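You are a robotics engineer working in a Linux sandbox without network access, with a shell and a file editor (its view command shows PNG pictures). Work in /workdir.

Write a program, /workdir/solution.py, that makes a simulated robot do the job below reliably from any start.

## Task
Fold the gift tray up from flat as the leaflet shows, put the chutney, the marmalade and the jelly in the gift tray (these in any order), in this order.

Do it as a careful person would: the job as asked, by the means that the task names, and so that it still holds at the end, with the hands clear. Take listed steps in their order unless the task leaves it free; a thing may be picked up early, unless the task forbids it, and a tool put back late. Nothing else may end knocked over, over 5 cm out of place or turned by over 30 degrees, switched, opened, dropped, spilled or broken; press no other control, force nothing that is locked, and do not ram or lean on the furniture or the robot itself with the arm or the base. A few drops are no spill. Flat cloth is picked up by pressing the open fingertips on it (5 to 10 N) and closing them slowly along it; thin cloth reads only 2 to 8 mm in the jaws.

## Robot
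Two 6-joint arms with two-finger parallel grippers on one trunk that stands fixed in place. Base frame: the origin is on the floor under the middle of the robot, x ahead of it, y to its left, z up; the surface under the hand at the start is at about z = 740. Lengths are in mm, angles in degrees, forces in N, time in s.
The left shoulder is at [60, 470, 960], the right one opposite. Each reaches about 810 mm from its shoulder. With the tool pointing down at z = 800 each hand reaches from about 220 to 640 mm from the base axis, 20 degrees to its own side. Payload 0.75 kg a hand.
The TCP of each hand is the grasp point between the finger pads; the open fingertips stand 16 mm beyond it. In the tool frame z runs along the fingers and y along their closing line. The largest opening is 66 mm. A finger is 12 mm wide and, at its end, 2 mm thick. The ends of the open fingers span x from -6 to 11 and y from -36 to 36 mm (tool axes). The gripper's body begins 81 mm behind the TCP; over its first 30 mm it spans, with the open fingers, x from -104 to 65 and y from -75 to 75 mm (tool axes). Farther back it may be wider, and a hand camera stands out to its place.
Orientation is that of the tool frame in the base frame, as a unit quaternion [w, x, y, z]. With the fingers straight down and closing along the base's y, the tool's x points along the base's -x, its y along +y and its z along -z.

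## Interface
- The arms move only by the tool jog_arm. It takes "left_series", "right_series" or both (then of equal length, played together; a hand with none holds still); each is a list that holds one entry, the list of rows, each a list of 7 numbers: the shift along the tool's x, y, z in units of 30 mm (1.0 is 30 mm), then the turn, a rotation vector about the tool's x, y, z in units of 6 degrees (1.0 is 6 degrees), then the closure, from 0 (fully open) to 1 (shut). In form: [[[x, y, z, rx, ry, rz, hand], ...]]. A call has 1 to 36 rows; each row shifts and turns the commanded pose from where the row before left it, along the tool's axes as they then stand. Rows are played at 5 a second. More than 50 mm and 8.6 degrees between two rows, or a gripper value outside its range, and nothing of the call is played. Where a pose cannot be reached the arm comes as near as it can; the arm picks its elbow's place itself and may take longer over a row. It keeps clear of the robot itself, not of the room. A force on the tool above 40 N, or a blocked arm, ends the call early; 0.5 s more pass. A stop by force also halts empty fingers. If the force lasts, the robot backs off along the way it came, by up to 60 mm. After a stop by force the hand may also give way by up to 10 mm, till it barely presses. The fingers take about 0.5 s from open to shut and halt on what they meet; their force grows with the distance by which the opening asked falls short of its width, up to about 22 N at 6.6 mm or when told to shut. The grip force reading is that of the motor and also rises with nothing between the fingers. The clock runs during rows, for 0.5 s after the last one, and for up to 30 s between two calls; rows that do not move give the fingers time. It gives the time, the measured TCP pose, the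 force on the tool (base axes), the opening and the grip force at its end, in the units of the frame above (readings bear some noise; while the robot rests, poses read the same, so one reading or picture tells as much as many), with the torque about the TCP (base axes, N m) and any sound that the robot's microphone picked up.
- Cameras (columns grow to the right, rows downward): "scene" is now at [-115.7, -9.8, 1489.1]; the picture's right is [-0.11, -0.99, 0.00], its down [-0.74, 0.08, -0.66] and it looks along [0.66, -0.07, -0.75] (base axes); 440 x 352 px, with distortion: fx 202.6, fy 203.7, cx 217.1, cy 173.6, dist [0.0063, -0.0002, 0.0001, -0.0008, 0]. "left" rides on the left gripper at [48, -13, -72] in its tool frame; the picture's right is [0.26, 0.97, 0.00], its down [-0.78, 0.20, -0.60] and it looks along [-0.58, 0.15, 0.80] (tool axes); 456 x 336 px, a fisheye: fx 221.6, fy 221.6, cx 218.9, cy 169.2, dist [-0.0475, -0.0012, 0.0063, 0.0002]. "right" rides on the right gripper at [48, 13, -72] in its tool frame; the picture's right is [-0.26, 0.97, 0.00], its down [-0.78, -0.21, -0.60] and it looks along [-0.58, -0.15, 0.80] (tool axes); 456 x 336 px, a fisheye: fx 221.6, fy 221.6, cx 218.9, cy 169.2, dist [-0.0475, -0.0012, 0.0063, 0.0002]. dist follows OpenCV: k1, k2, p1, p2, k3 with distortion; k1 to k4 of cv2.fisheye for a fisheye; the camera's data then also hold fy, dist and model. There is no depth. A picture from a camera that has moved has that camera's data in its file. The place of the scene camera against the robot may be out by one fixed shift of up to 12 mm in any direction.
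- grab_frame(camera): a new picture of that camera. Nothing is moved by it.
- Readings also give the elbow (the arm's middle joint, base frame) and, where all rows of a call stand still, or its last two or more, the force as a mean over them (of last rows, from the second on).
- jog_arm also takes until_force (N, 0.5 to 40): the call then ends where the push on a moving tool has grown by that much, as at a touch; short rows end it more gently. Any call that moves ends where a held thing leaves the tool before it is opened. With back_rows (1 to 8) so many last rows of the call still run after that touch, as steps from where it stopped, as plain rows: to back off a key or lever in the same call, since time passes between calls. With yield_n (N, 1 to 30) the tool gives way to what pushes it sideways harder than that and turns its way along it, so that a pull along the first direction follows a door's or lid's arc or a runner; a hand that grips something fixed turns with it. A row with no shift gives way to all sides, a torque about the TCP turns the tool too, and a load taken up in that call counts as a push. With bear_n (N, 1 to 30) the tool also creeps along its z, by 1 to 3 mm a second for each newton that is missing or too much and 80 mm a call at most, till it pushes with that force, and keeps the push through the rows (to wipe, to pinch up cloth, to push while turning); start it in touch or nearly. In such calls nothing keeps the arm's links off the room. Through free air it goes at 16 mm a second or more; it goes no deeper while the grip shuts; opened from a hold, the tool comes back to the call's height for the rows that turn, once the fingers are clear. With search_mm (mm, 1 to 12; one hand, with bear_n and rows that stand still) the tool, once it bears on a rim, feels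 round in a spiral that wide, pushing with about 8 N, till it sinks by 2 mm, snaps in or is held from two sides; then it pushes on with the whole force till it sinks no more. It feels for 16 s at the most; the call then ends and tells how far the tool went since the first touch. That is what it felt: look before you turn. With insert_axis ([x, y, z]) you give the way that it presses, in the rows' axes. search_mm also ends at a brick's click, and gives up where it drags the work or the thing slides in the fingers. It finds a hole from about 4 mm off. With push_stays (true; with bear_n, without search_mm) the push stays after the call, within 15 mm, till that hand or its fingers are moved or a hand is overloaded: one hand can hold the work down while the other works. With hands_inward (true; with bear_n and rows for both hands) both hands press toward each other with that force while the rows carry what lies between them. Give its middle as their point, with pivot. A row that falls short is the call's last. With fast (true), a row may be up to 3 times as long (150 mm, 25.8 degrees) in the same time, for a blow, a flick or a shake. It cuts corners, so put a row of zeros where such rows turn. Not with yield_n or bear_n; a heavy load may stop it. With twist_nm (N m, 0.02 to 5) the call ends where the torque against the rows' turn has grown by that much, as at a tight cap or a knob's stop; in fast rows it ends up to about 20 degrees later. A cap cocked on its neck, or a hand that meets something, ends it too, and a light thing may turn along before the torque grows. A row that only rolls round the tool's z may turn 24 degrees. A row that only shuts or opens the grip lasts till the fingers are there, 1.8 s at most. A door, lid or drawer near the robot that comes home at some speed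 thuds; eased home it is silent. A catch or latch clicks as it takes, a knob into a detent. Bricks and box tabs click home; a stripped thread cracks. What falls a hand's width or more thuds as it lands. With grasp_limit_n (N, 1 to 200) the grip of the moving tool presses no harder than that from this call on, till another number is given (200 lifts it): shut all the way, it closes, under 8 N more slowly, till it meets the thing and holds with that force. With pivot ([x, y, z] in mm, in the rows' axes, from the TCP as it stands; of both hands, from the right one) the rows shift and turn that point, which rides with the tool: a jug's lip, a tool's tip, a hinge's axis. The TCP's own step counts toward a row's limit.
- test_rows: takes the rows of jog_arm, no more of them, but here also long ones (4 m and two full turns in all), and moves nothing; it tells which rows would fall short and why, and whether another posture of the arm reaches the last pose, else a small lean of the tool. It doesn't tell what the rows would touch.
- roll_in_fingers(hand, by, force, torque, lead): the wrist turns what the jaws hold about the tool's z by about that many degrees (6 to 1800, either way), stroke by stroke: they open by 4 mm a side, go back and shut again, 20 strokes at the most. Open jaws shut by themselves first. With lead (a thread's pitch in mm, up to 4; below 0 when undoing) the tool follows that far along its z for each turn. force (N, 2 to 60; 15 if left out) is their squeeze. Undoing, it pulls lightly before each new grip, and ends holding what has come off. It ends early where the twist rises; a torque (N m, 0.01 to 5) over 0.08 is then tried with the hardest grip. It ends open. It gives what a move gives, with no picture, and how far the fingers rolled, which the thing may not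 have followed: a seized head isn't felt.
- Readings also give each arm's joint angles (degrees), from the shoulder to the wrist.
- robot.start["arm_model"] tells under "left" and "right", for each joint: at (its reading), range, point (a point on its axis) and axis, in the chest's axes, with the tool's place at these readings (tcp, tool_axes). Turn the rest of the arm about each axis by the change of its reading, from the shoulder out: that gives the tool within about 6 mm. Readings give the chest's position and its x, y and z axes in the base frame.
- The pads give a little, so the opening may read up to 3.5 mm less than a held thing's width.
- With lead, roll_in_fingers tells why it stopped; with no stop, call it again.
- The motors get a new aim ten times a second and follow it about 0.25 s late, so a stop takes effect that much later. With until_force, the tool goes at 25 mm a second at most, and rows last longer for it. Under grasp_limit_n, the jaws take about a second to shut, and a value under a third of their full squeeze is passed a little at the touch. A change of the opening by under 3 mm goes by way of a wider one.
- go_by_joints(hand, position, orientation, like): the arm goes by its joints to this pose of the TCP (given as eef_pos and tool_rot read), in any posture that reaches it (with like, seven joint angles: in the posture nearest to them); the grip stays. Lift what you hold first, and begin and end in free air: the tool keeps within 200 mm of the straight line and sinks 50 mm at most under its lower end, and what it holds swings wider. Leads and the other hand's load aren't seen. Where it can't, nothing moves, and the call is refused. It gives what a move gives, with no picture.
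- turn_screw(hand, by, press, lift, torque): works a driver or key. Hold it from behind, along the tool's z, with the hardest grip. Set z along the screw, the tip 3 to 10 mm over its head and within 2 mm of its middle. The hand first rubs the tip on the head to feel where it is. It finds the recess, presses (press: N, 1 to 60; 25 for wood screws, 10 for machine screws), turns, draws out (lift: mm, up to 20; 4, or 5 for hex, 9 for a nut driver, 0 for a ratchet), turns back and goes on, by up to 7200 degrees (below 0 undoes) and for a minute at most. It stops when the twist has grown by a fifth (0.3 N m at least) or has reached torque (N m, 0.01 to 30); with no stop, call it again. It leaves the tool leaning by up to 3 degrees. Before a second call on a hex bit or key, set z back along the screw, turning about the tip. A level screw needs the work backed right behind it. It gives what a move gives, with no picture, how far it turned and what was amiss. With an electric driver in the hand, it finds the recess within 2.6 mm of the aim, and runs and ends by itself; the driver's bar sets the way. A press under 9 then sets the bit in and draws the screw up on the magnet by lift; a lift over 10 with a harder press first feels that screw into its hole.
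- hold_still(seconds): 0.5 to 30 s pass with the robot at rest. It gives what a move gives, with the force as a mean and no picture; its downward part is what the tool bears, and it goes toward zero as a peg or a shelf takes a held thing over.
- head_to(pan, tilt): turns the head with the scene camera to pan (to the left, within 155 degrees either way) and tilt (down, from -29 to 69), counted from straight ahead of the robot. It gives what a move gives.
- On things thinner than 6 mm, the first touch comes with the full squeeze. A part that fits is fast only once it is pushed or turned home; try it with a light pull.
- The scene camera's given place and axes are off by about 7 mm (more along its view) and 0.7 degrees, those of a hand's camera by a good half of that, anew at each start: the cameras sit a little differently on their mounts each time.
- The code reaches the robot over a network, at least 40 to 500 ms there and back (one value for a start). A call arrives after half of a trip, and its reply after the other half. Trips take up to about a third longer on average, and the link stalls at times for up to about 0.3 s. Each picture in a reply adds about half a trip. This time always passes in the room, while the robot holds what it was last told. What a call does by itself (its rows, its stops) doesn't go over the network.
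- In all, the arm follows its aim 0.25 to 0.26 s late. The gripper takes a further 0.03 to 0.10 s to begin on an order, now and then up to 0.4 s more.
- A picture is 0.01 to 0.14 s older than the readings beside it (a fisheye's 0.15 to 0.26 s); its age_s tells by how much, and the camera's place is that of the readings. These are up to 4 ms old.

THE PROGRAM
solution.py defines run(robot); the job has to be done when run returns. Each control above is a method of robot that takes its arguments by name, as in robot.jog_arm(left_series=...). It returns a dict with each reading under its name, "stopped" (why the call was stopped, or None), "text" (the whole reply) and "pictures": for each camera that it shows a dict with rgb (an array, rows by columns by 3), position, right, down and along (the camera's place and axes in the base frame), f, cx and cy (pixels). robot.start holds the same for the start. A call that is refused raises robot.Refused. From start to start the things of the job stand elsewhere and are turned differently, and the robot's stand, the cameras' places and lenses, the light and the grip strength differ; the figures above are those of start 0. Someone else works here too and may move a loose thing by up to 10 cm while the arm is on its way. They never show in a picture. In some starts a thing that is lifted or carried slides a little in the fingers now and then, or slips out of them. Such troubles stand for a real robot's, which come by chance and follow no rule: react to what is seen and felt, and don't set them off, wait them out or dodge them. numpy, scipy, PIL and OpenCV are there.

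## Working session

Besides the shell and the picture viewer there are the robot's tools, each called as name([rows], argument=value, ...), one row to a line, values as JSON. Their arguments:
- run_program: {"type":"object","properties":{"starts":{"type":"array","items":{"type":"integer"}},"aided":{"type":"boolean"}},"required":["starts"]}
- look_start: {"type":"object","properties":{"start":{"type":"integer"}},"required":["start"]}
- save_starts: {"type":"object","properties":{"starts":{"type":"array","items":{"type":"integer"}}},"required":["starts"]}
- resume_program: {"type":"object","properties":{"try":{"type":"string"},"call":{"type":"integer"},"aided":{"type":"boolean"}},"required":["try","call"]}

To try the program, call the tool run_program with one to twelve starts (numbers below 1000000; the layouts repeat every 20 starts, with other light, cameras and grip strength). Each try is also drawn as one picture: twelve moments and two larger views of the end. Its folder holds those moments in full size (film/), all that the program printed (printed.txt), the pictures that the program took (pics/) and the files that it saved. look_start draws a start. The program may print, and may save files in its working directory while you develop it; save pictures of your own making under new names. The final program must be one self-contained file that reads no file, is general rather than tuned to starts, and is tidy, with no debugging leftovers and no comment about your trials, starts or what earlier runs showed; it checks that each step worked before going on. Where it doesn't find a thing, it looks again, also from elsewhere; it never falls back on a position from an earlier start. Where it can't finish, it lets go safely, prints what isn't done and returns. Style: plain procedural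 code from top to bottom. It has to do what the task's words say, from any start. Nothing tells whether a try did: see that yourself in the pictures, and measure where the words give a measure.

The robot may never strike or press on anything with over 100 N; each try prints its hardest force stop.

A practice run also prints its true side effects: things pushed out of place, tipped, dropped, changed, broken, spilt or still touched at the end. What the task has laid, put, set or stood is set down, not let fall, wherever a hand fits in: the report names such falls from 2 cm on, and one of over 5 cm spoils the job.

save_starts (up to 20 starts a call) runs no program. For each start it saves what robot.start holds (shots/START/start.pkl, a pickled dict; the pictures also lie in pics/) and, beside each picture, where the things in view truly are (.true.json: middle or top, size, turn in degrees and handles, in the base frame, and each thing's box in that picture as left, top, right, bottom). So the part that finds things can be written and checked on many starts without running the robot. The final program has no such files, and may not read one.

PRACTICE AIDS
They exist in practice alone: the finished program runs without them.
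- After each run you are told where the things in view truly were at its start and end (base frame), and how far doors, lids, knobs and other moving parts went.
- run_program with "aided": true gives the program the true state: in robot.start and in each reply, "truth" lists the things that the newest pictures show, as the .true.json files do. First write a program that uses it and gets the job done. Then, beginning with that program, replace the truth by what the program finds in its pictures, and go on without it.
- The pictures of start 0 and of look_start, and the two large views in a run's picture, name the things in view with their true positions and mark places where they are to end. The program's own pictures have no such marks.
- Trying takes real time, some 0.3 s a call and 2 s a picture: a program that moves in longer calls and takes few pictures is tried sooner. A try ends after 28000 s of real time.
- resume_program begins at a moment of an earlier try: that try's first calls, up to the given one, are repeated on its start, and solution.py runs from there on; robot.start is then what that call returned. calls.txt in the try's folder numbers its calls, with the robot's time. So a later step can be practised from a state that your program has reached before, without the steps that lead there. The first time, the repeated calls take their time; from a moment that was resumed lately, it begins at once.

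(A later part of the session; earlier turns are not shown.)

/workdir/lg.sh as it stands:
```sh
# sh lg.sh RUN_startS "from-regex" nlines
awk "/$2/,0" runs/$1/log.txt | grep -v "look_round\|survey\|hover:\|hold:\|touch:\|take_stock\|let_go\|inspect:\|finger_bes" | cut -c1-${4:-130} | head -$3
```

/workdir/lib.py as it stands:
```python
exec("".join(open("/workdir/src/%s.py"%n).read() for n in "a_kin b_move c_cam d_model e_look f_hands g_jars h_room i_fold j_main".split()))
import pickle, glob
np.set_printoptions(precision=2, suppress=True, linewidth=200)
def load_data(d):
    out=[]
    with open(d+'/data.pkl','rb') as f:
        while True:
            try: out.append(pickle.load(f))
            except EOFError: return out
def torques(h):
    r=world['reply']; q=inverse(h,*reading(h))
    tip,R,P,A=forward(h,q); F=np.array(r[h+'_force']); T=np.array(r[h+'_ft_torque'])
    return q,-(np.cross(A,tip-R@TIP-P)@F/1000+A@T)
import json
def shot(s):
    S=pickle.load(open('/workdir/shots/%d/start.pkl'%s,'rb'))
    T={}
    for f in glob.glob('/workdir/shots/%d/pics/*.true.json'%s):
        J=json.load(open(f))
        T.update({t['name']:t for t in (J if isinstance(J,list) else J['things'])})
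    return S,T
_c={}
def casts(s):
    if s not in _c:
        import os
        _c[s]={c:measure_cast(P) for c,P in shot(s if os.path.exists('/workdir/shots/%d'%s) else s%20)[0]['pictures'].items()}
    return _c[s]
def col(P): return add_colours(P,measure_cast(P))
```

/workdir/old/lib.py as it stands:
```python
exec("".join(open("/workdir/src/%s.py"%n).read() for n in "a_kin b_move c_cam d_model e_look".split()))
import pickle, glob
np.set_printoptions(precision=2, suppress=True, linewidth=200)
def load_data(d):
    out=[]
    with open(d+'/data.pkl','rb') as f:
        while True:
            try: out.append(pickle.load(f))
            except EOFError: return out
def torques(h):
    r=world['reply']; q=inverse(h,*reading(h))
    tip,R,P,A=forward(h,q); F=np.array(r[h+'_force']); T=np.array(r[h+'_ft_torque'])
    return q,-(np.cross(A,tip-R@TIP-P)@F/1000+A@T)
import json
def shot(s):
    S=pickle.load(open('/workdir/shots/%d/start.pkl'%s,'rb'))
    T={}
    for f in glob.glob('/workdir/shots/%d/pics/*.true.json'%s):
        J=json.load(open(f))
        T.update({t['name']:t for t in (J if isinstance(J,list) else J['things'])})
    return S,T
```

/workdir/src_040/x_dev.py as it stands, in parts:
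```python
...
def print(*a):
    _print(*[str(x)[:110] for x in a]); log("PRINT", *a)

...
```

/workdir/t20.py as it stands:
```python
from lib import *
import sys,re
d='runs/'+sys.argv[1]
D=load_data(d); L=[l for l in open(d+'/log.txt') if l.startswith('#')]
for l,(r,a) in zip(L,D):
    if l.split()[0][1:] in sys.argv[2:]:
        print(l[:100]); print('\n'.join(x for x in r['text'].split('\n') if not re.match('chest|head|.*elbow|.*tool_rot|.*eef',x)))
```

run_program(starts=[16,115,118,100,101,109,111,119], aided=true)

```text
start 16: the program ran to its end; ended at 847 s after 322 calls; force stops 0; side effects: none; picture: runs/041_start16/film.png
truly, at the start (base frame, mm): gift tray middle [479.0, -100.0, 741.0], turned -90.0 degrees; chutney middle [476.0, 433.0, 771.0], turned 82.0 degrees; gift tray inside top [483.0, -100.0, 743.0], turned -90.0 degrees; marmalade middle [663.0, -235.0, 771.0], turned 56.0 degrees; jelly middle [519.0, -344.0, 771.0], turned 169.0 degrees; gift tray right front ear middle [398.0, -243.0, 741.0], turned to 0.0 degrees (shut 90.0, open 0.0); gift tray right outer wall middle [478.0, -244.0, 741.0], turned to 0.0 degrees (shut 90.0, open 0.0); gift tray right wall top middle [478.0, -270.0, 741.0], turned to -0.0 degrees (shut 90.0, open 0.0); gift tray left front ear middle [399.0, 43.0, 741.0], turned to -0.0 degrees (shut 90.0, open 0.0); gift tray right inner wall middle [478.0, -295.0, 741.0], turned to -0.0 degrees (shut 90.0, open 0.0); gift tray front wall middle [397.0, -100.0, 741.0], turned to -0.0 degrees (shut 90.0, open 0.0); gift tray left inner wall middle [480.0, 94.0, 741.0], turned to -0.0 degrees (shut 90.0, open 0.0); gift tray left wall top middle [479.0, 69.0, 741.0], turned to -0.0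 degrees (shut 90.0, open 0.0); gift tray left outer wall middle [479.0, 43.0, 741.0], turned to 0.0 degrees (shut 90.0, open 0.0); gift tray right back ear middle [558.0, -244.0, 741.0], turned to -0.0 degrees (shut 90.0, open 0.0); gift tray back wall middle [560.0, -101.0, 741.0], turned to -0.0 degrees (shut 90.0, open 0.0)
truly, at the end (base frame, mm): gift tray middle [429.0, 22.0, 741.0], turned -89.0 degrees; chutney middle [429.0, 90.0, 774.0], turned 42.0 degrees; gift tray inside top [433.0, 22.0, 743.0], turned -89.0 degrees; marmalade middle [431.0, 22.0, 774.0], turned 88.0 degrees; jelly middle [429.0, -47.0, 774.0], turned -158.0 degrees; gift tray left wall top middle [426.0, 140.0, 786.0], turned to 90.4 degrees (shut 90.0, open 0.0); gift tray left outer wall middle [426.0, 143.0, 764.0], turned to 89.3 degrees (shut 90.0, open 0.0); gift tray left inner wall middle [426.0, 136.0, 764.0], turned to 88.7 degrees (shut 90.0, open 0.0); gift tray right wall top middle [431.0, -95.0, 786.0], turned to 90.6 degrees (shut 90.0, open 0.0); gift tray right outer wall middle [431.0, -99.0, 764.0], turned to 89.3 degrees (shut 90.0, open 0.0); gift tray right inner wall middle [431.0, -92.0, 764.0], turned to 88.5 degrees (shut 90.0, open 0.0); gift tray right back ear middle [466.0, -94.0, 764.0], turned to 89.5 degrees (shut 90.0, open 0.0)
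truly, parts that move: gift tray right front ear turns from 90 (shut) to 0 (open) degrees: 0 at the start, -77.2 to 167.6 on the way, 89.5 at the end; gift tray right outer wall turns from 90 (shut) to 0 (open) degrees: 0 at the start, 0 to 90.4 on the way, 89.3 at the end; gift tray right wall top turns from 90 (shut) to 0 (open) degrees: -0 at the start, -0 to 98.3 on the way, 90.6 at the end; gift tray left front ear turns from 90 (shut) to 0 (open) degrees: -0 at the start, -77.2 to 166.6 on the way, 89.5 at the end; gift tray right inner wall turns from 90 (shut) to 0 (open) degrees: -0 at the start, -0 to 103.2 on the way, 88.5 at the end; gift tray front wall turns from 90 (shut) to 0 (open) degrees: -0 at the start, -0 to 160.4 on the way, 90.6 at the end; gift tray left inner wall turns from 90 (shut) to 0 (open) degrees: -0 at the start, -0 to 109.4 on the way, 88.7 at the end; gift tray left wall top turns from 90 (shut) to 0 (open) degrees: -0 at the start, -0.3 to 98.6 on the way, 90.4 at the end
loosen the near wall: not done yet
The tray is folded and holds the three jars.

start 115: the program ran to its end; ended at 808 s after 341 calls; force stops 1, the hardest at 40 N; side effects: none; picture: runs/041_start115/film.png
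truly, at the start (base frame, mm): gift tray middle [392.0, -14.0, 741.0], turned -107.0 degrees; chutney middle [304.0, 237.0, 771.0], turned -129.0 degrees; gift tray inside top [396.0, -16.0, 743.0], turned -107.0 degrees; marmalade middle [354.0, -274.0, 771.0], turned 20.0 degrees; jelly middle [582.0, -399.0, 771.0], turned 78.0 degrees; gift tray front wall middle [314.0, 10.0, 741.0], turned to -0.0 degrees (shut 90.0, open 0.0); gift tray left front ear middle [359.0, 146.0, 741.0], turned to -0.0 degrees (shut 90.0, open 0.0); gift tray left outer wall middle [435.0, 122.0, 741.0], turned to 0.0 degrees (shut 90.0, open 0.0); gift tray left wall top middle [443.0, 147.0, 741.0], turned to -0.0 degrees (shut 90.0, open 0.0); gift tray right inner wall middle [334.0, -200.0, 741.0], turned to -0.0 degrees (shut 90.0, open 0.0); gift tray right wall top middle [341.0, -176.0, 741.0], turned to -0.0 degrees (shut 90.0, open 0.0); gift tray right outer wall middle [349.0, -151.0, 741.0], turned to 0.0 degrees (shut 90.0, open 0.0); gift tray right back ear middle [426.0, -175.0, 741.0], turned to -0.0 degrees (shut 90.0, open 0.0); gift tray left inner wall middle [451.0, 171.0, 741.0], turned to -0.0 degrees (shut 90.0, open 0.0); gift tray back wall middle [470.0, -39.0, 741.0], turned to -0.0 degrees (shut 90.0, open 0.0); gift tray left back ear middle [512.0, 98.0, 741.0], turned to 0.0 degrees (shut 90.0, open 0.0)
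truly, at the end (base frame, mm): gift tray middle [396.0, -10.0, 741.0], turned -99.0 degrees; chutney middle [407.0, 53.0, 774.0], turned -145.0 degrees; gift tray inside top [400.0, -11.0, 743.0], turned -99.0 degrees; marmalade middle [397.0, -9.0, 774.0], turned 40.0 degrees; jelly middle [386.0, -75.0, 774.0], turned 120.0 degrees; gift tray right wall top middle [377.0, -127.0, 786.0], turned to 90.4 degrees (shut 90.0, open 0.0); gift tray right outer wall middle [377.0, -130.0, 764.0], turned to 89.3 degrees (shut 90.0, open 0.0); gift tray right inner wall middle [378.0, -123.0, 764.0], turned to 88.7 degrees (shut 90.0, open 0.0); gift tray right back ear middle [412.0, -132.0, 764.0], turned to 89.5 degrees (shut 90.0, open 0.0); gift tray left front ear middle [381.0, 111.0, 763.0], turned to 89.5 degrees (shut 90.0, open 0.0); gift tray left wall top middle [415.0, 106.0, 786.0], turned to 90.7 degrees (shut 90.0, open 0.0); gift tray left outer wall middle [415.0, 109.0, 764.0], turned to 89.3 degrees (shut 90.0, open 0.0); gift tray left inner wall middle [414.0, 102.0, 764.0], turned to 88.4 degrees (shut 90.0, open 0.0); gift tray left back ear middle [449.0, 100.0, 764.0], turned to 89.5 degrees (shut 90.0, open 0.0)
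truly, parts that move: gift tray front wall turns from 90 (shut) to 0 (open) degrees: -0 at the start, -0 to 160.1 on the way, 88.9 at the end; gift tray left front ear turns from 90 (shut) to 0 (open) degrees: -0 at the start, -75.8 to 168.8 on the way, 89.5 at the end; gift tray left outer wall turns from 90 (shut) to 0 (open) degrees: 0 at the start, 0 to 90.4 on the way, 89.3 at the end; gift tray left wall top turns from 90 (shut) to 0 (open) degrees: -0 at the start, -0 to 98.6 on the way, 90.7 at the end; gift tray right inner wall turns from 90 (shut) to 0 (open) degrees: -0 at the start, -0 to 110 on the way, 88.7 at the end; gift tray right wall top turns from 90 (shut) to 0 (open) degrees: -0 at the start, -0.1 to 98.7 on the way, 90.4 at the end; gift tray right outer wall turns from 90 (shut) to 0 (open) degrees: 0 at the start, 0 to 90.6 on the way, 89.3 at the end; gift tray right back ear turns from 90 (shut) to 0 (open) degrees: -0 at the start, -65.7 to 172 on the way, 89.5 at the end
raise the near wall: stopped in row 3 (right hand): the force on the tool passed its limit at 40 N (the readin
The tray is folded and holds the three jars.

start 118: the program ran to its end; ended at 751 s after 312 calls; force stops 0; side effects: none; picture: runs/041_start118/film.png
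truly, at the start (base frame, mm): gift tray middle [411.0, -18.0, 741.0], turned 106.0 degrees; chutney middle [375.0, 279.0, 771.0], turned -169.0 degrees; gift tray inside top [407.0, -19.0, 743.0], turned 106.0 degrees; marmalade middle [282.0, -239.0, 771.0], turned -169.0 degrees; jelly middle [401.0, -390.0, 771.0], turned -66.0 degrees; gift tray left back ear middle [374.0, -177.0, 741.0], turned to 0.0 degrees (shut 90.0, open 0.0); gift tray left wall top middle [458.0, -180.0, 741.0], turned to -0.0 degrees (shut 90.0, open 0.0); gift tray left outer wall middle [451.0, -155.0, 741.0], turned to 0.0 degrees (shut 90.0, open 0.0); gift tray left inner wall middle [465.0, -205.0, 741.0], turned to -0.0 degrees (shut 90.0, open 0.0); gift tray back wall middle [332.0, -40.0, 741.0], turned to -0.0 degrees (shut 90.0, open 0.0); gift tray left front ear middle [528.0, -133.0, 741.0], turned to -0.0 degrees (shut 90.0, open 0.0); gift tray right back ear middle [294.0, 97.0, 741.0], turned to -0.0 degrees (shut 90.0, open 0.0); gift tray right outer wall middle [371.0, 120.0, 741.0], turned to 0.0 degrees (shut 90.0, open 0.0); gift tray right wall top middle [364.0, 145.0, 741.0], turned to -0.0 degrees (shut 90.0, open 0.0); gift tray right inner wall middle [356.0, 169.0, 741.0], turned to -0.0 degrees (shut 90.0, open 0.0); gift tray front wall middle [489.0, 5.0, 741.0], turned to -0.0 degrees (shut 90.0, open 0.0)
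truly, at the end (base frame, mm): gift tray middle [385.0, 5.0, 741.0], turned 95.0 degrees; chutney middle [382.0, 68.0, 774.0], turned 171.0 degrees; gift tray inside top [381.0, 4.0, 743.0], turned 95.0 degrees; marmalade middle [392.0, 5.0, 774.0], turned -158.0 degrees; jelly middle [393.0, -60.0, 774.0], turned -12.0 degrees; gift tray right wall top middle [375.0, 122.0, 786.0], turned to 89.6 degrees (shut 90.0, open 0.0); gift tray left wall top middle [396.0, -113.0, 786.0], turned to 90.3 degrees (shut 90.0, open 0.0); gift tray right outer wall middle [375.0, 125.0, 764.0], turned to 89.3 degrees (shut 90.0, open 0.0); gift tray right back ear middle [341.0, 119.0, 764.0], turned to 89.5 degrees (shut 90.0, open 0.0); gift tray left outer wall middle [396.0, -116.0, 764.0], turned to 89.3 degrees (shut 90.0, open 0.0); gift tray right inner wall middle [375.0, 118.0, 764.0], turned to 89.5 degrees (shut 90.0, open 0.0); gift tray left inner wall middle [395.0, -109.0, 764.0], turned to 88.8 degrees (shut 90.0, open 0.0); gift tray left front ear middle [430.0, -110.0, 764.0], turned to 89.5 degrees (shut 90.0, open 0.0)
truly, parts that move: gift tray left back ear turns from 90 (shut) to 0 (open) degrees: 0 at the start, -74.9 to 167.6 on the way, 89.5 at the end; gift tray left wall top turns from 90 (shut) to 0 (open) degrees: -0 at the start, -0.1 to 98.7 on the way, 90.3 at the end; gift tray left outer wall turns from 90 (shut) to 0 (open) degrees: 0 at the start, 0 to 90.6 on the way, 89.3 at the end; gift tray left inner wall turns from 90 (shut) to 0 (open) degrees: -0 at the start, -0 to 106.3 on the way, 88.8 at the end; gift tray back wall turns from 90 (shut) to 0 (open) degrees: -0 at the start, -0 to 159.9 on the way, 87.5 at the end; gift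 tray left front ear turns from 90 (shut) to 0 (open) degrees: -0 at the start, -73.9 to 172 on the way, 89.5 at the end; gift tray right back ear turns from 90 (shut) to 0 (open) degrees: -0 at the start, -74.9 to 165.5 on the way, 89.5 at the end; gift tray right outer wall turns from 90 (shut) to 0 (open) degrees: 0 at the start, 0 to 90.3 on the way, 89.3 at the end
The tray is folded and holds the three jars.

start 100: the program ran to its end; ended at 771 s after 295 calls; force stops 0; side effects: none; picture: runs/041_start100/film.png
truly, at the start (base frame, mm): gift tray middle [491.0, -93.0, 741.0], turned 85.0 degrees; chutney middle [351.0, 295.0, 771.0], turned 95.0 degrees; gift tray inside top [487.0, -92.0, 743.0], turned 85.0 degrees; marmalade middle [350.0, -330.0, 771.0], turned 153.0 degrees; jelly middle [350.0, -498.0, 771.0], turned 42.0 degrees; gift tray right back ear middle [422.0, 56.0, 741.0], turned to -0.0 degrees (shut 90.0, open 0.0); gift tray back wall middle [409.0, -86.0, 741.0], turned to -0.0 degrees (shut 90.0, open 0.0); gift tray right outer wall middle [502.0, 50.0, 741.0], turned to 0.0 degrees (shut 90.0, open 0.0); gift tray right wall top middle [504.0, 76.0, 741.0], turned to -0.0 degrees (shut 90.0, open 0.0); gift tray right inner wall middle [506.0, 101.0, 741.0], turned to -0.0 degrees (shut 90.0, open 0.0); gift tray left back ear middle [399.0, -229.0, 741.0], turned to 0.0 degrees (shut 90.0, open 0.0); gift tray right front ear middle [582.0, 43.0, 741.0], turned to 0.0 degrees (shut 90.0, open 0.0); gift tray left inner wall middle [475.0, -287.0, 741.0], turned to -0.0 degrees (shut 90.0, open 0.0); gift tray left wall top middle [477.0, -262.0, 741.0], turned to -0.0 degrees (shut 90.0, open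 0.0); gift tray left outer wall middle [479.0, -236.0, 741.0], turned to 0.0 degrees (shut 90.0, open 0.0); gift tray front wall middle [572.0, -99.0, 741.0], turned to -0.0 degrees (shut 90.0, open 0.0)
truly, at the end (base frame, mm): gift tray middle [399.0, -4.0, 741.0], turned 87.0 degrees; chutney middle [405.0, 60.0, 774.0], turned 63.0 degrees; gift tray inside top [395.0, -4.0, 743.0], turned 87.0 degrees; marmalade middle [400.0, 0.0, 774.0], turned -177.0 degrees; jelly middle [399.0, -69.0, 774.0], turned 94.0 degrees; gift tray left wall top middle [393.0, -122.0, 786.0], turned to 90.7 degrees (shut 90.0, open 0.0); gift tray right wall top middle [405.0, 114.0, 786.0], turned to 89.5 degrees (shut 90.0, open 0.0); gift tray left outer wall middle [393.0, -125.0, 764.0], turned to 89.3 degrees (shut 90.0, open 0.0); gift tray right back ear middle [371.0, 115.0, 763.0], turned to 89.5 degrees (shut 90.0, open 0.0); gift tray left inner wall middle [393.0, -118.0, 764.0], turned to 88.4 degrees (shut 90.0, open 0.0); gift tray right outer wall middle [405.0, 117.0, 764.0], turned to 89.3 degrees (shut 90.0, open 0.0); gift tray right inner wall middle [404.0, 110.0, 764.0], turned to 89.6 degrees (shut 90.0, open 0.0); gift tray right front ear middle [439.0, 112.0, 764.0], turned to 89.5 degrees (shut 90.0, open 0.0)
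truly, parts that move: gift tray right back ear turns from 90 (shut) to 0 (open) degrees: -0 at the start, -76.6 to 169.4 on the way, 89.5 at the end; gift tray back wall turns from 90 (shut) to 0 (open) degrees: -0 at the start, -0 to 160.3 on the way, 89 at the end; gift tray right outer wall turns from 90 (shut) to 0 (open) degrees: 0 at the start, 0 to 90.4 on the way, 89.3 at the end; gift tray right wall top turns from 90 (shut) to 0 (open) degrees: -0 at the start, -0.1 to 98 on the way, 89.5 at the end; gift tray right inner wall turns from 90 (shut) to 0 (open) degrees: -0 at the start, -0 to 110.6 on the way, 89.6 at the end; gift tray left back ear turns from 90 (shut) to 0 (open) degrees: 0 at the start, -76.6 to 163.3 on the way, 89.5 at the end; gift tray right front ear turns from 90 (shut) to 0 (open) degrees: 0 at the start, -73.1 to 172 on the way, 89.5 at the end; gift tray left inner wall turns from 90 (shut) to 0 (open) degrees: -0 at the start, -0 to 102.1 on the way, 88.4 at the end
The tray is folded and holds the three jars.

start 101: the program ran to its end; ended at 819 s after 293 calls; force stops 0; side effects: none; picture: runs/041_start101/film.png
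truly, at the start (base frame, mm): gift tray middle [450.0, -56.0, 741.0], turned -52.0 degrees; chutney middle [508.0, 376.0, 771.0], turned -123.0 degrees; gift tray inside top [454.0, -54.0, 743.0], turned -52.0 degrees; marmalade middle [412.0, -390.0, 771.0], turned 8.0 degrees; jelly middle [584.0, -380.0, 771.0], turned -107.0 degrees; gift tray left inner wall middle [331.0, 98.0, 741.0], turned to -0.0 degrees (shut 90.0, open 0.0); gift tray left wall top middle [346.0, 78.0, 741.0], turned to -0.0 degrees (shut 90.0, open 0.0); gift tray left outer wall middle [362.0, 57.0, 741.0], turned to 0.0 degrees (shut 90.0, open 0.0); gift tray left back ear middle [426.0, 106.0, 741.0], turned to 0.0 degrees (shut 90.0, open 0.0); gift tray left front ear middle [299.0, 7.0, 741.0], turned to -0.0 degrees (shut 90.0, open 0.0); gift tray back wall middle [515.0, -6.0, 741.0], turned to -0.0 degrees (shut 90.0, open 0.0); gift tray front wall middle [386.0, -106.0, 741.0], turned to -0.0 degrees (shut 90.0, open 0.0); gift tray right front ear middle [475.0, -218.0, 741.0], turned to 0.0 degrees (shut 90.0, open 0.0); gift tray right outer wall middle [539.0, -169.0, 741.0], turned to 0.0 degrees (shut 90.0, open 0.0); gift tray right wall top middle [555.0, -190.0, 741.0], turned to -0.0 degrees (shut 90.0, open 0.0); gift tray right back ear middle [602.0, -120.0, 741.0], turned to -0.0 degrees (shut 90.0, open 0.0)
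truly, at the end (base frame, mm): gift tray middle [403.0, -5.0, 741.0], turned -89.0 degrees; chutney middle [403.0, 62.0, 774.0], turned -159.0 degrees; gift tray inside top [407.0, -5.0, 743.0], turned -89.0 degrees; marmalade middle [407.0, -70.0, 774.0], turned 44.0 degrees; jelly middle [402.0, -5.0, 774.0], turned -64.0 degrees; gift tray right wall top middle [405.0, -123.0, 786.0], turned to 92.3 degrees (shut 90.0, open 0.0); gift tray left wall top middle [400.0, 113.0, 786.0], turned to 91.7 degrees (shut 90.0, open 0.0); gift tray right outer wall middle [406.0, -126.0, 764.0], turned to 89.3 degrees (shut 90.0, open 0.0); gift tray left front ear middle [367.0, 112.0, 763.0], turned to 89.5 degrees (shut 90.0, open 0.0); gift tray right inner wall middle [405.0, -119.0, 764.0], turned to 86.7 degrees (shut 90.0, open 0.0); gift tray left outer wall middle [400.0, 116.0, 764.0], turned to 89.3 degrees (shut 90.0, open 0.0); gift tray left inner wall middle [401.0, 109.0, 764.0], turned to 87.4 degrees (shut 90.0, open 0.0); gift tray right back ear middle [440.0, -122.0, 764.0], turned to 89.5 degrees (shut 90.0, open 0.0); gift tray left back ear middle [435.0, 113.0, 764.0], turned to 89.5 degrees (shut 90.0, open 0.0)
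truly, parts that move: gift tray left inner wall turns from 90 (shut) to 0 (open) degrees: -0 at the start, -0 to 101 on the way, 87.4 at the end; gift tray left wall top turns from 90 (shut) to 0 (open) degrees: -0 at the start, -0.3 to 98.6 on the way, 91.7 at the end; gift tray left outer wall turns from 90 (shut) to 0 (open) degrees: 0 at the start, -0.1 to 90.4 on the way, 89.3 at the end; gift tray left back ear turns from 90 (shut) to 0 (open) degrees: 0 at the start, -74 to 172 on the way, 89.5 at the end; gift tray left front ear turns from 90 (shut) to 0 (open) degrees: -0 at the start, -78.9 to 172 on the way, 89.5 at the end; gift tray back wall turns from 90 (shut) to 0 (open) degrees: -0 at the start, -0 to 160.1 on the way, 86.3 at the end; gift tray front wall turns from 90 (shut) to 0 (open) degrees: -0 at the start, -0 to 161 on the way, 89.6 at the end; gift tray right front ear turns from 90 (shut) to 0 (open) degrees: 0 at the start, -78.9 to 167.1 on the way, 89.5 at the end
The tray is folded and holds the three jars.

start 109: the program ran to its end; ended at 312 s after 134 calls; force stops 1, the hardest at 40 N; side effects: gift tray front is still touched; picture: runs/041_start109/film.png
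truly, at the start (base frame, mm): gift tray middle [414.0, -152.0, 741.0], turned -87.0 degrees; chutney middle [370.0, 199.0, 771.0], turned -56.0 degrees; gift tray inside top [418.0, -152.0, 743.0], turned -87.0 degrees; marmalade middle [429.0, -459.0, 771.0], turned -95.0 degrees; jelly middle [551.0, -465.0, 771.0], turned -159.0 degrees; gift tray right front ear middle [341.0, -300.0, 741.0], turned to 0.0 degrees (shut 90.0, open 0.0); gift tray right inner wall middle [424.0, -347.0, 741.0], turned to -0.0 degrees (shut 90.0, open 0.0); gift tray right wall top middle [423.0, -322.0, 741.0], turned to -0.0 degrees (shut 90.0, open 0.0); gift tray right outer wall middle [421.0, -296.0, 741.0], turned to 0.0 degrees (shut 90.0, open 0.0); gift tray right back ear middle [502.0, -291.0, 741.0], turned to -0.0 degrees (shut 90.0, open 0.0); gift tray left front ear middle [326.0, -14.0, 741.0], turned to -0.0 degrees (shut 90.0, open 0.0); gift tray front wall middle [332.0, -157.0, 741.0], turned to -0.0 degrees (shut 90.0, open 0.0); gift tray left wall top middle [404.0, 17.0, 741.0], turned to -0.0 degrees (shut 90.0, open 0.0); gift tray left inner wall middle [403.0, 42.0, 741.0], turned to -0.0 degrees (shut 90.0, open 0.0); gift tray left outer wall middle [406.0, -9.0, 741.0], turned to 0.0 degrees (shut 90.0, open 0.0); gift tray left back ear middle [486.0, -5.0, 741.0], turned to 0.0 degrees (shut 90.0, open 0.0)
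truly, at the end (base frame, mm): gift tray middle [417.0, -14.0, 741.0], turned -99.0 degrees; chutney middle [482.0, 307.0, 771.0], turned -37.0 degrees; gift tray inside top [421.0, -15.0, 743.0], turned -99.0 degrees; marmalade middle [429.0, -459.0, 771.0], turned -95.0 degrees; gift tray front wall middle [346.0, -3.0, 760.0], turned to 56.1 degrees (shut 90.0, open 0.0); gift tray back wall middle [478.0, -24.0, 764.0], turned to 84.4 degrees (shut 90.0, open 0.0); gift tray left front ear middle [369.0, 138.0, 759.0], turned to 0.3 degrees (shut 90.0, open 0.0); gift tray left outer wall middle [439.0, 127.0, 742.0], turned to 0.6 degrees (shut 90.0, open 0.0); gift tray right outer wall middle [395.0, -156.0, 742.0], turned to 0.6 degrees (shut 90.0, open 0.0); gift tray left wall top middle [443.0, 153.0, 742.0], turned to 0.4 degrees (shut 90.0, open 0.0); gift tray right back ear middle [471.0, -163.0, 761.0], turned to -34.8 degrees (shut 90.0, open 0.0); gift tray right wall top middle [391.0, -182.0, 742.0], turned to 0.0 degrees (shut 90.0, open 0.0); gift tray left back ear middle [513.0, 111.0, 761.0], turned to -34.7 degrees (shut 90.0, open 0.0); gift tray left inner wall middle [447.0, 178.0, 743.0], turned to 0.4 degrees (shut 90.0, open 0.0); gift tray right inner wall middle [387.0, -207.0, 742.0], turned to 0.0 degrees (shut 90.0, open 0.0); leaflet middle [719.0, -174.0, 873.0], turned -84.0 degrees
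truly, parts that move: gift tray right front ear turns from 90 (shut) to 0 (open) degrees: 0 at the start, 0 to 0.6 on the way, 0.5 at the end; gift tray right inner wall turns from 90 (shut) to 0 (open) degrees: -0 at the start, -0 to -0 on the way, 0 at the end; gift tray right wall top turns from 90 (shut) to 0 (open) degrees: -0 at the start, -0 to 0.1 on the way, 0 at the end; gift tray right outer wall turns from 90 (shut) to 0 (open) degrees: 0 at the start, 0 to 2.4 on the way, 0.6 at the end; gift tray right back ear turns from 90 (shut) to 0 (open) degrees: -0 at the start, -71.4 to 0.4 on the way, -34.8 at the end; gift tray left front ear turns from 90 (shut) to 0 (open) degrees: -0 at the start, -0 to 0.4 on the way, 0.3 at the end; gift tray front wall turns from 90 (shut) to 0 (open) degrees: -0 at the start, -0 to 62.2 on the way, 56.1 at the end; gift tray left wall top turns from 90 (shut) to 0 (open) degrees: -0 at the start, -0.3 to 0.7 on the way, 0.4 at the end
raise the near wall: stopped in row 22 (right hand): the force on the tool passed its limit at 40 N (the readi
raise the near wall: it found no way there; nothing moved
raise the near wall: it found no way there; nothing moved
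raise the near wall: it found no way there; nothing moved
raise the near wall: it found no way there; nothing moved
raise the near wall: it found no way there; nothing moved
Stopped: it found no way there; nothing moved. Not done: folding the tray, putting the chutney in, putting the

start 111: the program ran to its end; ended at 784 s after 316 calls; force stops 0; side effects: none; picture: runs/041_start111/film.png
truly, at the start (base frame, mm): gift tray middle [455.0, 53.0, 741.0], turned -81.0 degrees; chutney middle [309.0, 114.0, 771.0], turned 47.0 degrees; gift tray inside top [459.0, 53.0, 743.0], turned -81.0 degrees; marmalade middle [392.0, -318.0, 771.0], turned 77.0 degrees; jelly middle [393.0, -455.0, 771.0], turned -56.0 degrees; gift tray front wall middle [375.0, 40.0, 741.0], turned to -0.0 degrees (shut 90.0, open 0.0); gift tray left front ear middle [354.0, 181.0, 741.0], turned to -0.0 degrees (shut 90.0, open 0.0); gift tray right front ear middle [398.0, -101.0, 741.0], turned to 0.0 degrees (shut 90.0, open 0.0); gift tray left outer wall middle [433.0, 194.0, 741.0], turned to 0.0 degrees (shut 90.0, open 0.0); gift tray left wall top middle [429.0, 220.0, 741.0], turned to -0.0 degrees (shut 90.0, open 0.0); gift tray back wall middle [536.0, 65.0, 741.0], turned to -0.0 degrees (shut 90.0, open 0.0); gift tray right outer wall middle [478.0, -89.0, 741.0], turned to 0.0 degrees (shut 90.0, open 0.0); gift tray left inner wall middle [425.0, 245.0, 741.0], turned to -0.0 degrees (shut 90.0, open 0.0); gift tray right wall top middle [482.0, -115.0, 741.0], turned to -0.0 degrees (shut 90.0, open 0.0); gift tray right inner wall middle [486.0, -140.0, 741.0], turned to -0.0 degrees (shut 90.0, open 0.0); gift tray left back ear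 middle [513.0, 206.0, 741.0], turned to 0.0 degrees (shut 90.0, open 0.0)
truly, at the end (base frame, mm): gift tray middle [381.0, 215.0, 741.0], turned -93.0 degrees; chutney middle [357.0, 362.0, 771.0], turned 78.0 degrees; gift tray inside top [385.0, 215.0, 743.0], turned -93.0 degrees; marmalade middle [435.0, -35.0, 763.0], turned -7.0 degrees; jelly middle [393.0, -455.0, 771.0], turned -56.0 degrees; gift tray right wall top middle [375.0, 98.0, 787.0], turned to 88.5 degrees (shut 90.0, open 0.0); gift tray right outer wall middle [375.0, 95.0, 764.0], turned to 89.3 degrees (shut 90.0, open 0.0); gift tray back wall middle [441.0, 212.0, 764.0], turned to 87.6 degrees (shut 90.0, open 0.0); gift tray front wall middle [322.0, 218.0, 764.0], turned to 89.7 degrees (shut 90.0, open 0.0); leaflet middle [743.0, -53.0, 873.0], turned -77.0 degrees; gift tray left inner wall middle [387.0, 329.0, 764.0], turned to 89.3 degrees (shut 90.0, open 0.0); gift tray left wall top middle [387.0, 333.0, 787.0], turned to 89.8 degrees (shut 90.0, open 0.0)
truly, parts that move: gift tray front wall turns from 90 (shut) to 0 (open) degrees: -0 at the start, -0 to 160.7 on the way, 89.7 at the end; gift tray left front ear turns from 90 (shut) to 0 (open) degrees: -0 at the start, -77.8 to 170.3 on the way, 89.5 at the end; gift tray right front ear turns from 90 (shut) to 0 (open) degrees: 0 at the start, -77.8 to 162.7 on the way, 89.5 at the end; gift tray left outer wall turns from 90 (shut) to 0 (open) degrees: 0 at the start, 0 to 90.3 on the way, 89.3 at the end; gift tray left wall top turns from 90 (shut) to 0 (open) degrees: -0 at the start, -0 to 98.2 on the way, 89.8 at the end; gift tray back wall turns from 90 (shut) to 0 (open) degrees: -0 at the start, -0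 to 159.8 on the way, 87.6 at the end; gift tray right outer wall turns from 90 (shut) to 0 (open) degrees: 0 at the start, -0.1 to 90.3 on the way, 89.3 at the end; gift tray left inner wall turns from 90 (shut) to 0 (open) degrees: -0 at the start, -0 to 109.7 on the way, 89.3 at the end
put the marmalade in: the marmalade is not in the right hand
put the marmalade in: the marmalade is not in the left hand
put the marmalade in: the marmalade has been moved
put the marmalade in: the marmalade has been moved
put the marmalade in: the marmalade has been moved
put the marmalade in: the marmalade has been moved
Stopped: could not put the marmalade in. Not done: putting the chutney in, putting the marmalade in, putting t

start 119: the program ran to its end; ended at 861 s after 288 calls; force stops 0; side effects: none; picture: runs/041_start119/film.png
truly, at the start (base frame, mm): gift tray middle [422.0, 58.0, 741.0], turned -107.0 degrees; chutney middle [592.0, 334.0, 771.0], turned 44.0 degrees; gift tray inside top [426.0, 57.0, 743.0], turned -107.0 degrees; marmalade middle [359.0, -387.0, 771.0], turned -114.0 degrees; jelly middle [522.0, -304.0, 771.0], turned 49.0 degrees; gift tray front wall middle [344.0, 82.0, 741.0], turned to -0.0 degrees (shut 90.0, open 0.0); gift tray left front ear middle [387.0, 218.0, 741.0], turned to -0.0 degrees (shut 90.0, open 0.0); gift tray left outer wall middle [464.0, 195.0, 741.0], turned to 0.0 degrees (shut 90.0, open 0.0); gift tray left wall top middle [471.0, 220.0, 741.0], turned to -0.0 degrees (shut 90.0, open 0.0); gift tray right inner wall middle [365.0, -128.0, 741.0], turned to -0.0 degrees (shut 90.0, open 0.0); gift tray left inner wall middle [478.0, 244.0, 741.0], turned to -0.0 degrees (shut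 90.0, open 0.0); gift tray right wall top middle [372.0, -104.0, 741.0], turned to -0.0 degrees (shut 90.0, open 0.0); gift tray right front ear middle [303.0, -56.0, 741.0], turned to 0.0 degrees (shut 90.0, open 0.0); gift tray right outer wall middle [380.0, -79.0, 741.0], turned to 0.0 degrees (shut 90.0, open 0.0); gift tray back wall middle [500.0, 34.0, 741.0], turned to -0.0 degrees (shut 90.0, open 0.0); gift tray left back ear middle [540.0, 171.0, 741.0], turned to 0.0 degrees (shut 90.0, open 0.0)
truly, at the end (base frame, mm): gift tray middle [393.0, 8.0, 741.0], turned -94.0 degrees; chutney middle [401.0, 77.0, 774.0], turned 10.0 degrees; gift tray inside top [397.0, 8.0, 743.0], turned -94.0 degrees; marmalade middle [390.0, -56.0, 774.0], turned -85.0 degrees; jelly middle [397.0, 7.0, 774.0], turned 83.0 degrees; gift tray left wall top middle [402.0, 126.0, 787.0], turned to 88.4 degrees (shut 90.0, open 0.0); gift tray left front ear middle [368.0, 128.0, 763.0], turned to 89.5 degrees (shut 90.0, open 0.0); gift tray left outer wall middle [402.0, 129.0, 764.0], turned to 89.3 degrees (shut 90.0, open 0.0); gift tray right wall top middle [385.0, -109.0, 786.0], turned to 91.9 degrees (shut 90.0, open 0.0); gift tray left inner wall middle [402.0, 122.0, 765.0], turned to 90.7 degrees (shut 90.0, open 0.0); gift tray right front ear middle [351.0, -106.0, 763.0], turned to 89.5 degrees (shut 90.0, open 0.0); gift tray right outer wall middle [384.0, -112.0, 764.0], turned to 89.3 degrees (shut 90.0, open 0.0); gift tray left back ear middle [436.0, 123.0, 764.0], turned to 89.5 degrees (shut 90.0, open 0.0); gift tray right inner wall middle [385.0, -105.0, 764.0], turned to 87.2 degrees (shut 90.0, open 0.0)
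truly, parts that move: gift tray front wall turns from 90 (shut) to 0 (open) degrees: -0 at the start, -0 to 160.6 on the way, 88.5 at the end; gift tray left front ear turns from 90 (shut) to 0 (open) degrees: -0 at the start, -77.5 to 171.4 on the way, 89.5 at the end; gift tray left outer wall turns from 90 (shut) to 0 (open) degrees: 0 at the start, 0 to 90 on the way, 89.3 at the end; gift tray left wall top turns from 90 (shut) to 0 (open) degrees: -0 at the start, -0 to 97.6 on the way, 88.4 at the end; gift tray right inner wall turns from 90 (shut) to 0 (open) degrees: -0 at the start, -0 to 108.5 on the way, 87.2 at the end; gift tray left inner wall turns from 90 (shut) to 0 (open) degrees: -0 at the start, -0 to 110.3 on the way, 90.7 at the end; gift tray right wall top turns from 90 (shut) to 0 (open) degrees: -0 at the start, -0.6 to 98.8 on the way, 91.9 at the end; gift tray right front ear turns from 90 (shut) to 0 (open) degrees: 0 at the start, -77.5 to 170.5 on the way, 89.5 at the end
The tray is folded and holds the three jars.
```

```bash
cd /workdir; sh lg.sh 041_start109 "== raise the near" 12 200; python3 t20.py 041_start109 $(grep "stopped in row 22" runs/041_start109/log.txt | head -1 | cut -d' ' -f1 | tr -d '#') | tail -12; sh lg.sh 041_start115 "== raise the near" 9 160; grep -n "== put the marm" -A42 runs/041_start111/log.txt | cut -d- -f2- | cut -c1-170 | grep -v "take_stock\|let_go"
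```

```text
== raise the near wall call 113 t=275
  look 28 r 115 1.00 err[-2 -1  0] dz2.8 tw [1.  1.5] 
  touch r 1.7
  look 29 l 121 0.98 err[-1 -6  0] dz1.4 tw [-1.5  3.3] 
  look 30 l 108 1.00 err[-3 -7 -1] dz1.8 tw [-1.3  3.1] 
  touch l 2.9
#127 raise_wall:16 l[-75 41 11] e[-5 -1 1] w66 | 
#128 raise_wall:17 l[-19 40 43] e[-22 -2 22] w66 r[5 -11 6] e[-1 1 3] w0 | N=62 @[413 -13 -8] !! ['stopped in row 22 (right hand): the force on the tool passed its limit at 40 N (the readings are from
PRINT raise the near wall: stopped in row 22 (right hand): the force on the tool passed its limit at 40 N (the readings are from after the stop); the commanded pose is now the measured one
PRINT raise the near wall: it found no way there; nothing moved
PRINT raise the near wall: it found no way there; nothing moved
PRINT raise the near wall: it found no way there; nothing moved
left_width: 65.6
left_finger_force: 0.3
left_joint angles: [58.1, 37.6, 0.0, 87.1, -12.9, 40.6, 128.3]
right_force: [-1.4, -1.2, 1.0]
right_ft_torque: [0.06, -0.07, 0.02]
right_width: 0.0
right_finger_force: 0.0
right_joint angles: [46.3, 44.4, 0.0, 87.0, 37.4, 31.6, 16.8]
left joints allow a turn about the tool's z of: [300.0, -40.0]
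right joints allow a turn about the tool's z of: [160.0, -190.0]
stops so far: 1, the hardest at 40 N
stopped in row 22 (right hand): the force on the tool passed its limit at 40 N (the readings are from after the stop); the commanded pose is now the measured one
== raise the near wall call 115 t=245
  look 27 r 92 1.00 err[-1  4  0] dz-0.2 tw [-0.3  1.6] 
  touch r 0.3
  look 28 l 126 0.97 err[ 1 10  0] dz-1.7 tw [ 2.1 -1.7] 
  look 29 l 102 0.96 err[3 9 1] dz-1.4 tw [ 1.6 -1.6] 
  touch l 2.0
#129 raise_wall:16 l[-76 37 9] e[-5 -4 0] w66 | N=11 
#130 raise_wall:17 l[-72 37 12] e[-75 -4 -9] w66 r[-4 -23 7] e[-2 2 4] w0 | N=15 @[401 -7 -8] !! ['stopped in row 3 (right hand): the force on the tool passed i
PRINT raise the near wall: stopped in row 3 (right hand): the force on the tool passed its limit at 40 N (the readings are from after the stop); the commanded p
263:== put the marmalade in call 234 t=647
#235 look_round:1 l[-86 429 219] e[-4 2 -1] w66 r[-114 -432 221] e[-2 1 1] w66 | 
  survey 56 err[3 1 0] edge 224 [-5 -1] [-9  2] [-11   3] 
#237 pick_up:1 r[-22 -321 88] e[0 -1 -1] w66 | 
  jar 57 r marmalade moved 11.6 err [2. 4.] dz5.0
#239 pick_up:7 r[-9 -318 76] e[2 0 0] w66 | 
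  jar 58 r marmalade moved 0.8 err [2. 5.] dz3.8
#241 pick_up:12 r[-12 -318 32] e[-1 0 -2] w66 | 
#242 pick_up:13 r[-13 -318 32] e[-2 0 -2] w42 | 
#243 carry:13 r[2 1 101] e[0 -2 -2] w43 | @[391 141 0] mar[393 -4 808 5] 
  look 59 r 60 0.80 err[ 3  4 -1] dz3.3 tw [3.  2.6] 
#245 carry:13 r[-20 -50 94] e[-22 -53 -8] w43 | @[380 215 -3] chu[357 362 771 0] mar[363 77 806 25] 
  look 60 right FAILED
#248 carry:13 r[-15 -74 110] e[-25 382 50] w0 | mar[397 -3 763 91] !! ['stopped in row 5 (right hand): the held thing left the tool; the commanded pose is now the measure
#249 carry:13 l[-103 286 220] e[-4 2 0] w66 | mar[415 -6 763 91] 
#250 carry:13 r[-13 -120 103] e[-23 336 43] w0 | 
#251 carry:13 r[10 -456 62] e[1 1 2] w0 | 
PRINT put the marmalade in: the marmalade is not in the right hand
#258 look_round:1 l[-98 284 218] e[1 1 -2] w66 r[-84 -576 224] e[1 0 4] w66 | 
  survey 61 err[ 4 15  2] edge 224 [-4 15] [-28  10] [-10  16] 
#260 pick_up:1 l[7 -228 90] e[-1 -1 1] w66 | 
  jar 62 l marmalade moved 12.6 err [-27.  23.] dz3.2
#262 pick_up:7 l[7 -215 75] e[-1 0 -1] w66 | 
  jar 63 l marmalade moved 5.7 err [-23.  26.] dz11.0
#264 pick_up:12 l[12 -211 36] e[0 0 1] w66 | mar[418 -7 763 91] 
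#265 pick_up:13 l[13 -209 33] e[0 2 -1] w0 | mar[435 -35 763 91] 
PRINT put the marmalade in: the marmalade is not in the left hand
#272 look_round:1 l[-91 199 221] e[-2 1 1] w66 r[-73 -662 217] e[0 -1 -3] w66 | 
  survey 64 err[ 4 15  2] edge 224 [-2 15] [-35   6] [-9 16] 
#274 pick_up:1 l[19 -259 87] e[-3 3 -2] w66 | 
```

View /workdir/runs/041_start109/film.png

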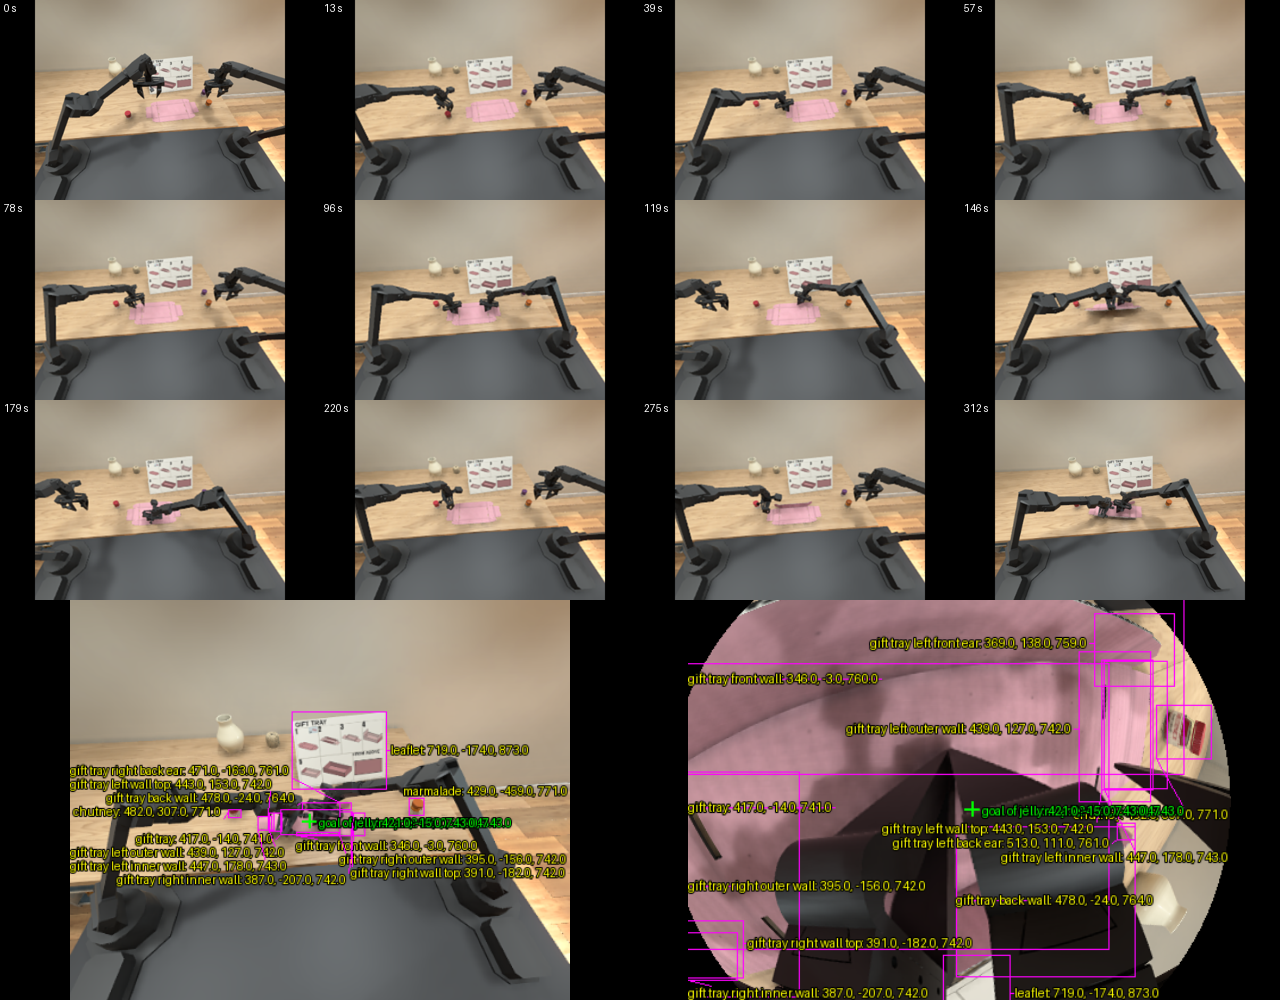

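```bash
cd /workdir && grep -h -o "limit at [0-9]* N" runs/*/log.txt | sort | uniq -c; grep -H "^#.*limit at" runs/*/log.txt | sed 's/runs.//; s/log.txt//; s/the force.*at//; s/(the read.*//' | cut -c1-150 | tail -12; for d in runs/03[5-9]_* runs/04*; do echo -n "${d#runs/}: "; grep "carry:13" $d/log.txt | python3 -c "
import sys,re
for l in sys.stdin:
    m=re.search(r'[lr]\[\S+ \S+ (\S+)\] e.*w(\d+).*',l); j=[x for x in re.findall(r'(?:chu|mar|jel)\[\S+ \S+ (\d+) (\d+)',l) if int(x[0])>776]
    if j: print('%d/%s'%(int(j[0][0])-int(m[1])-737,j[0][1]),end=' ')
"; echo; done | grep /; cat runs/041_start111/printed.txt | head -5; grep -n "" runs/041_start111/calls.txt | sed -n 241,246p | cut -c1-200
```

```text
     38 limit at 40 N
      4 limit at 41 N
      6 limit at 42 N
      4 limit at 43 N
      1 limit at 44 N
      4 limit at 45 N
      1 limit at 47 N
      3 limit at 48 N
033_start3/:#216 roll_end:26 l[2 110 34] e[2 -8 24] w14 | !! ['stopped in row 8 (left hand):  43 N 
033_start7/:#197 roll_end:26 l[2 114 33] e[2 -4 23] w14 | !! ['stopped in row 7 (left hand):  45 N 
033_start7/:#243 roll_end:26 l[2 132 29] e[2 14 19] w11 | fl=71 Lr=106 Li=25 !! ['stopped in row 6 (left hand):  41 N 
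033_start9/:#212 roll_end:26 l[4 113 30] e[4 -4 20] w14 | Lr=83 Li=80 !! ['stopped in row 8 (left hand):  40 N 
035_start7/:#312 let_go:6 l[-6 118 51] e[-6 5 -54] w47 | fl=87 Ro=4 Lo=70 Lr=55 Li=64 @[391 -1 4] !! ['stopped in row 8 (left hand):  40 N 
037_start14/:#145 raise_wall:16 l[35 53 37] e[41 -1 18] w66 r[10 -26 7] e[2 1 4] w0 | F=53 Lo=0 @[382 -7 10] !! ['stopped in row 11 (right hand):  40 
040_start107/:#130 raise_wall:16 l[21 57 39] e[28 2 20] w66 r[-11 -22 7] e[-2 4 4] w0 | F=50 @[367 -20 13] !! ['stopped in row 16 (right hand):  40 N 
040_start107/:#191 raise_wall:16 l[-73 38 12] e[-75 -3 -8] w66 r[-1 -19 7] e[1 4 4] w0 | N=13 @[388 3 0] !! ['stopped in row 3 (right hand):  40 N 
040_start112/:#103 raise_wall:16 l[35 55 38] e[41 0 19] w66 r[-4 -21 7] e[-2 5 4] w13 | F=69 @[388 4 2] !! ['stopped in row 13 (right hand):  40 N 
040_start123/:#105 raise_wall:16 l[32 56 40] e[38 1 21] w66 r[4 -20 7] e[0 5 4] w0 | F=48 @[380 -5 14] !! ['stopped in row 13 (right hand):  40 N 
041_start109/:#128 raise_wall:17 l[-19 40 43] e[-22 -2 22] w66 r[5 -11 6] e[-1 1 3] w0 | N=62 @[413 -13 -8] !! ['stopped in row 22 (right hand):  40 N
041_start115/:#130 raise_wall:17 l[-72 37 12] e[-75 -4 -9] w66 r[-4 -23 7] e[-2 2 4] w0 | N=15 @[401 -7 -8] !! ['stopped in row 3 (right hand):  40 N 
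035_start7: 1/0 0/1 
036_start11: 2/0 
036_start7: 0/0 1/0 
037_start1: 6/1 3/2 
037_start14: 1/1 -2/1 0/0 -19/6 -16/4 2/1 0/3 1/1 
037_start2: 1/0 2/0 
037_start4: 1/0 2/1 1/1 2/1 2/2 
037_start8: 2/0 1/1 4/1 -1/3 
040_start105: 1/0 0/1 2/1 2/2 2/1 2/1 
040_start106: 2/1 1/0 2/1 4/1 1/2 
040_start107: 1/0 -7/6 4/1 2/1 2/1 
040_start110: 1/0 1/1 2/1 1/1 
040_start112: 3/1 2/0 2/0 2/1 -1/2 
040_start113: 1/0 2/3 1/2 1/1 
040_start115: 2/0 1/0 
040_start118: 2/1 0/1 
040_start123: -8/3 0/0 -1/4 -4/2 2/0 -2/3 6/1 -2/3 2/1 
040_start137: 0/1 -1/0 2/0 4/0 2/0 0/1 
040_start16: 2/0 
040_start2: 2/1 0/0 -2/2 -1/1 2/1 2/2 
041_start100: 2/0 3/1 -2/0 2/1 
041_start101: 4/1 4/1 -3/3 
041_start109: 2/0 
041_start111: 1/0 -30/5 -25/25 
041_start115: 1/0 1/0 2/1 -1/2 0/2 
041_start118: 1/0 3/1 1/0 1/1 0/3 
041_start119: 2/1 2/2 -2/1 
041_start16: 2/0 -1/1 -3/1 1/3 
put the marmalade in: the marmalade is not in the right hand
put the marmalade in: the marmalade is not in the left hand
put the marmalade in: the marmalade has been moved
put the marmalade in: the marmalade has been moved
put the marmalade in: the marmalade has been moved
241:241 663.1 s jog_arm
242:242 664.7 s jog_arm
243:243 670.1 s jog_arm
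244:244 670.3 s grab_frame
245:245 673.4 s jog_arm
246:246 673.5 s grab_frame
```

```bash
cd /workdir && RAW=1 python3 sv.py 3 1 041:111:59,60,62
```

```text
(no output)
```

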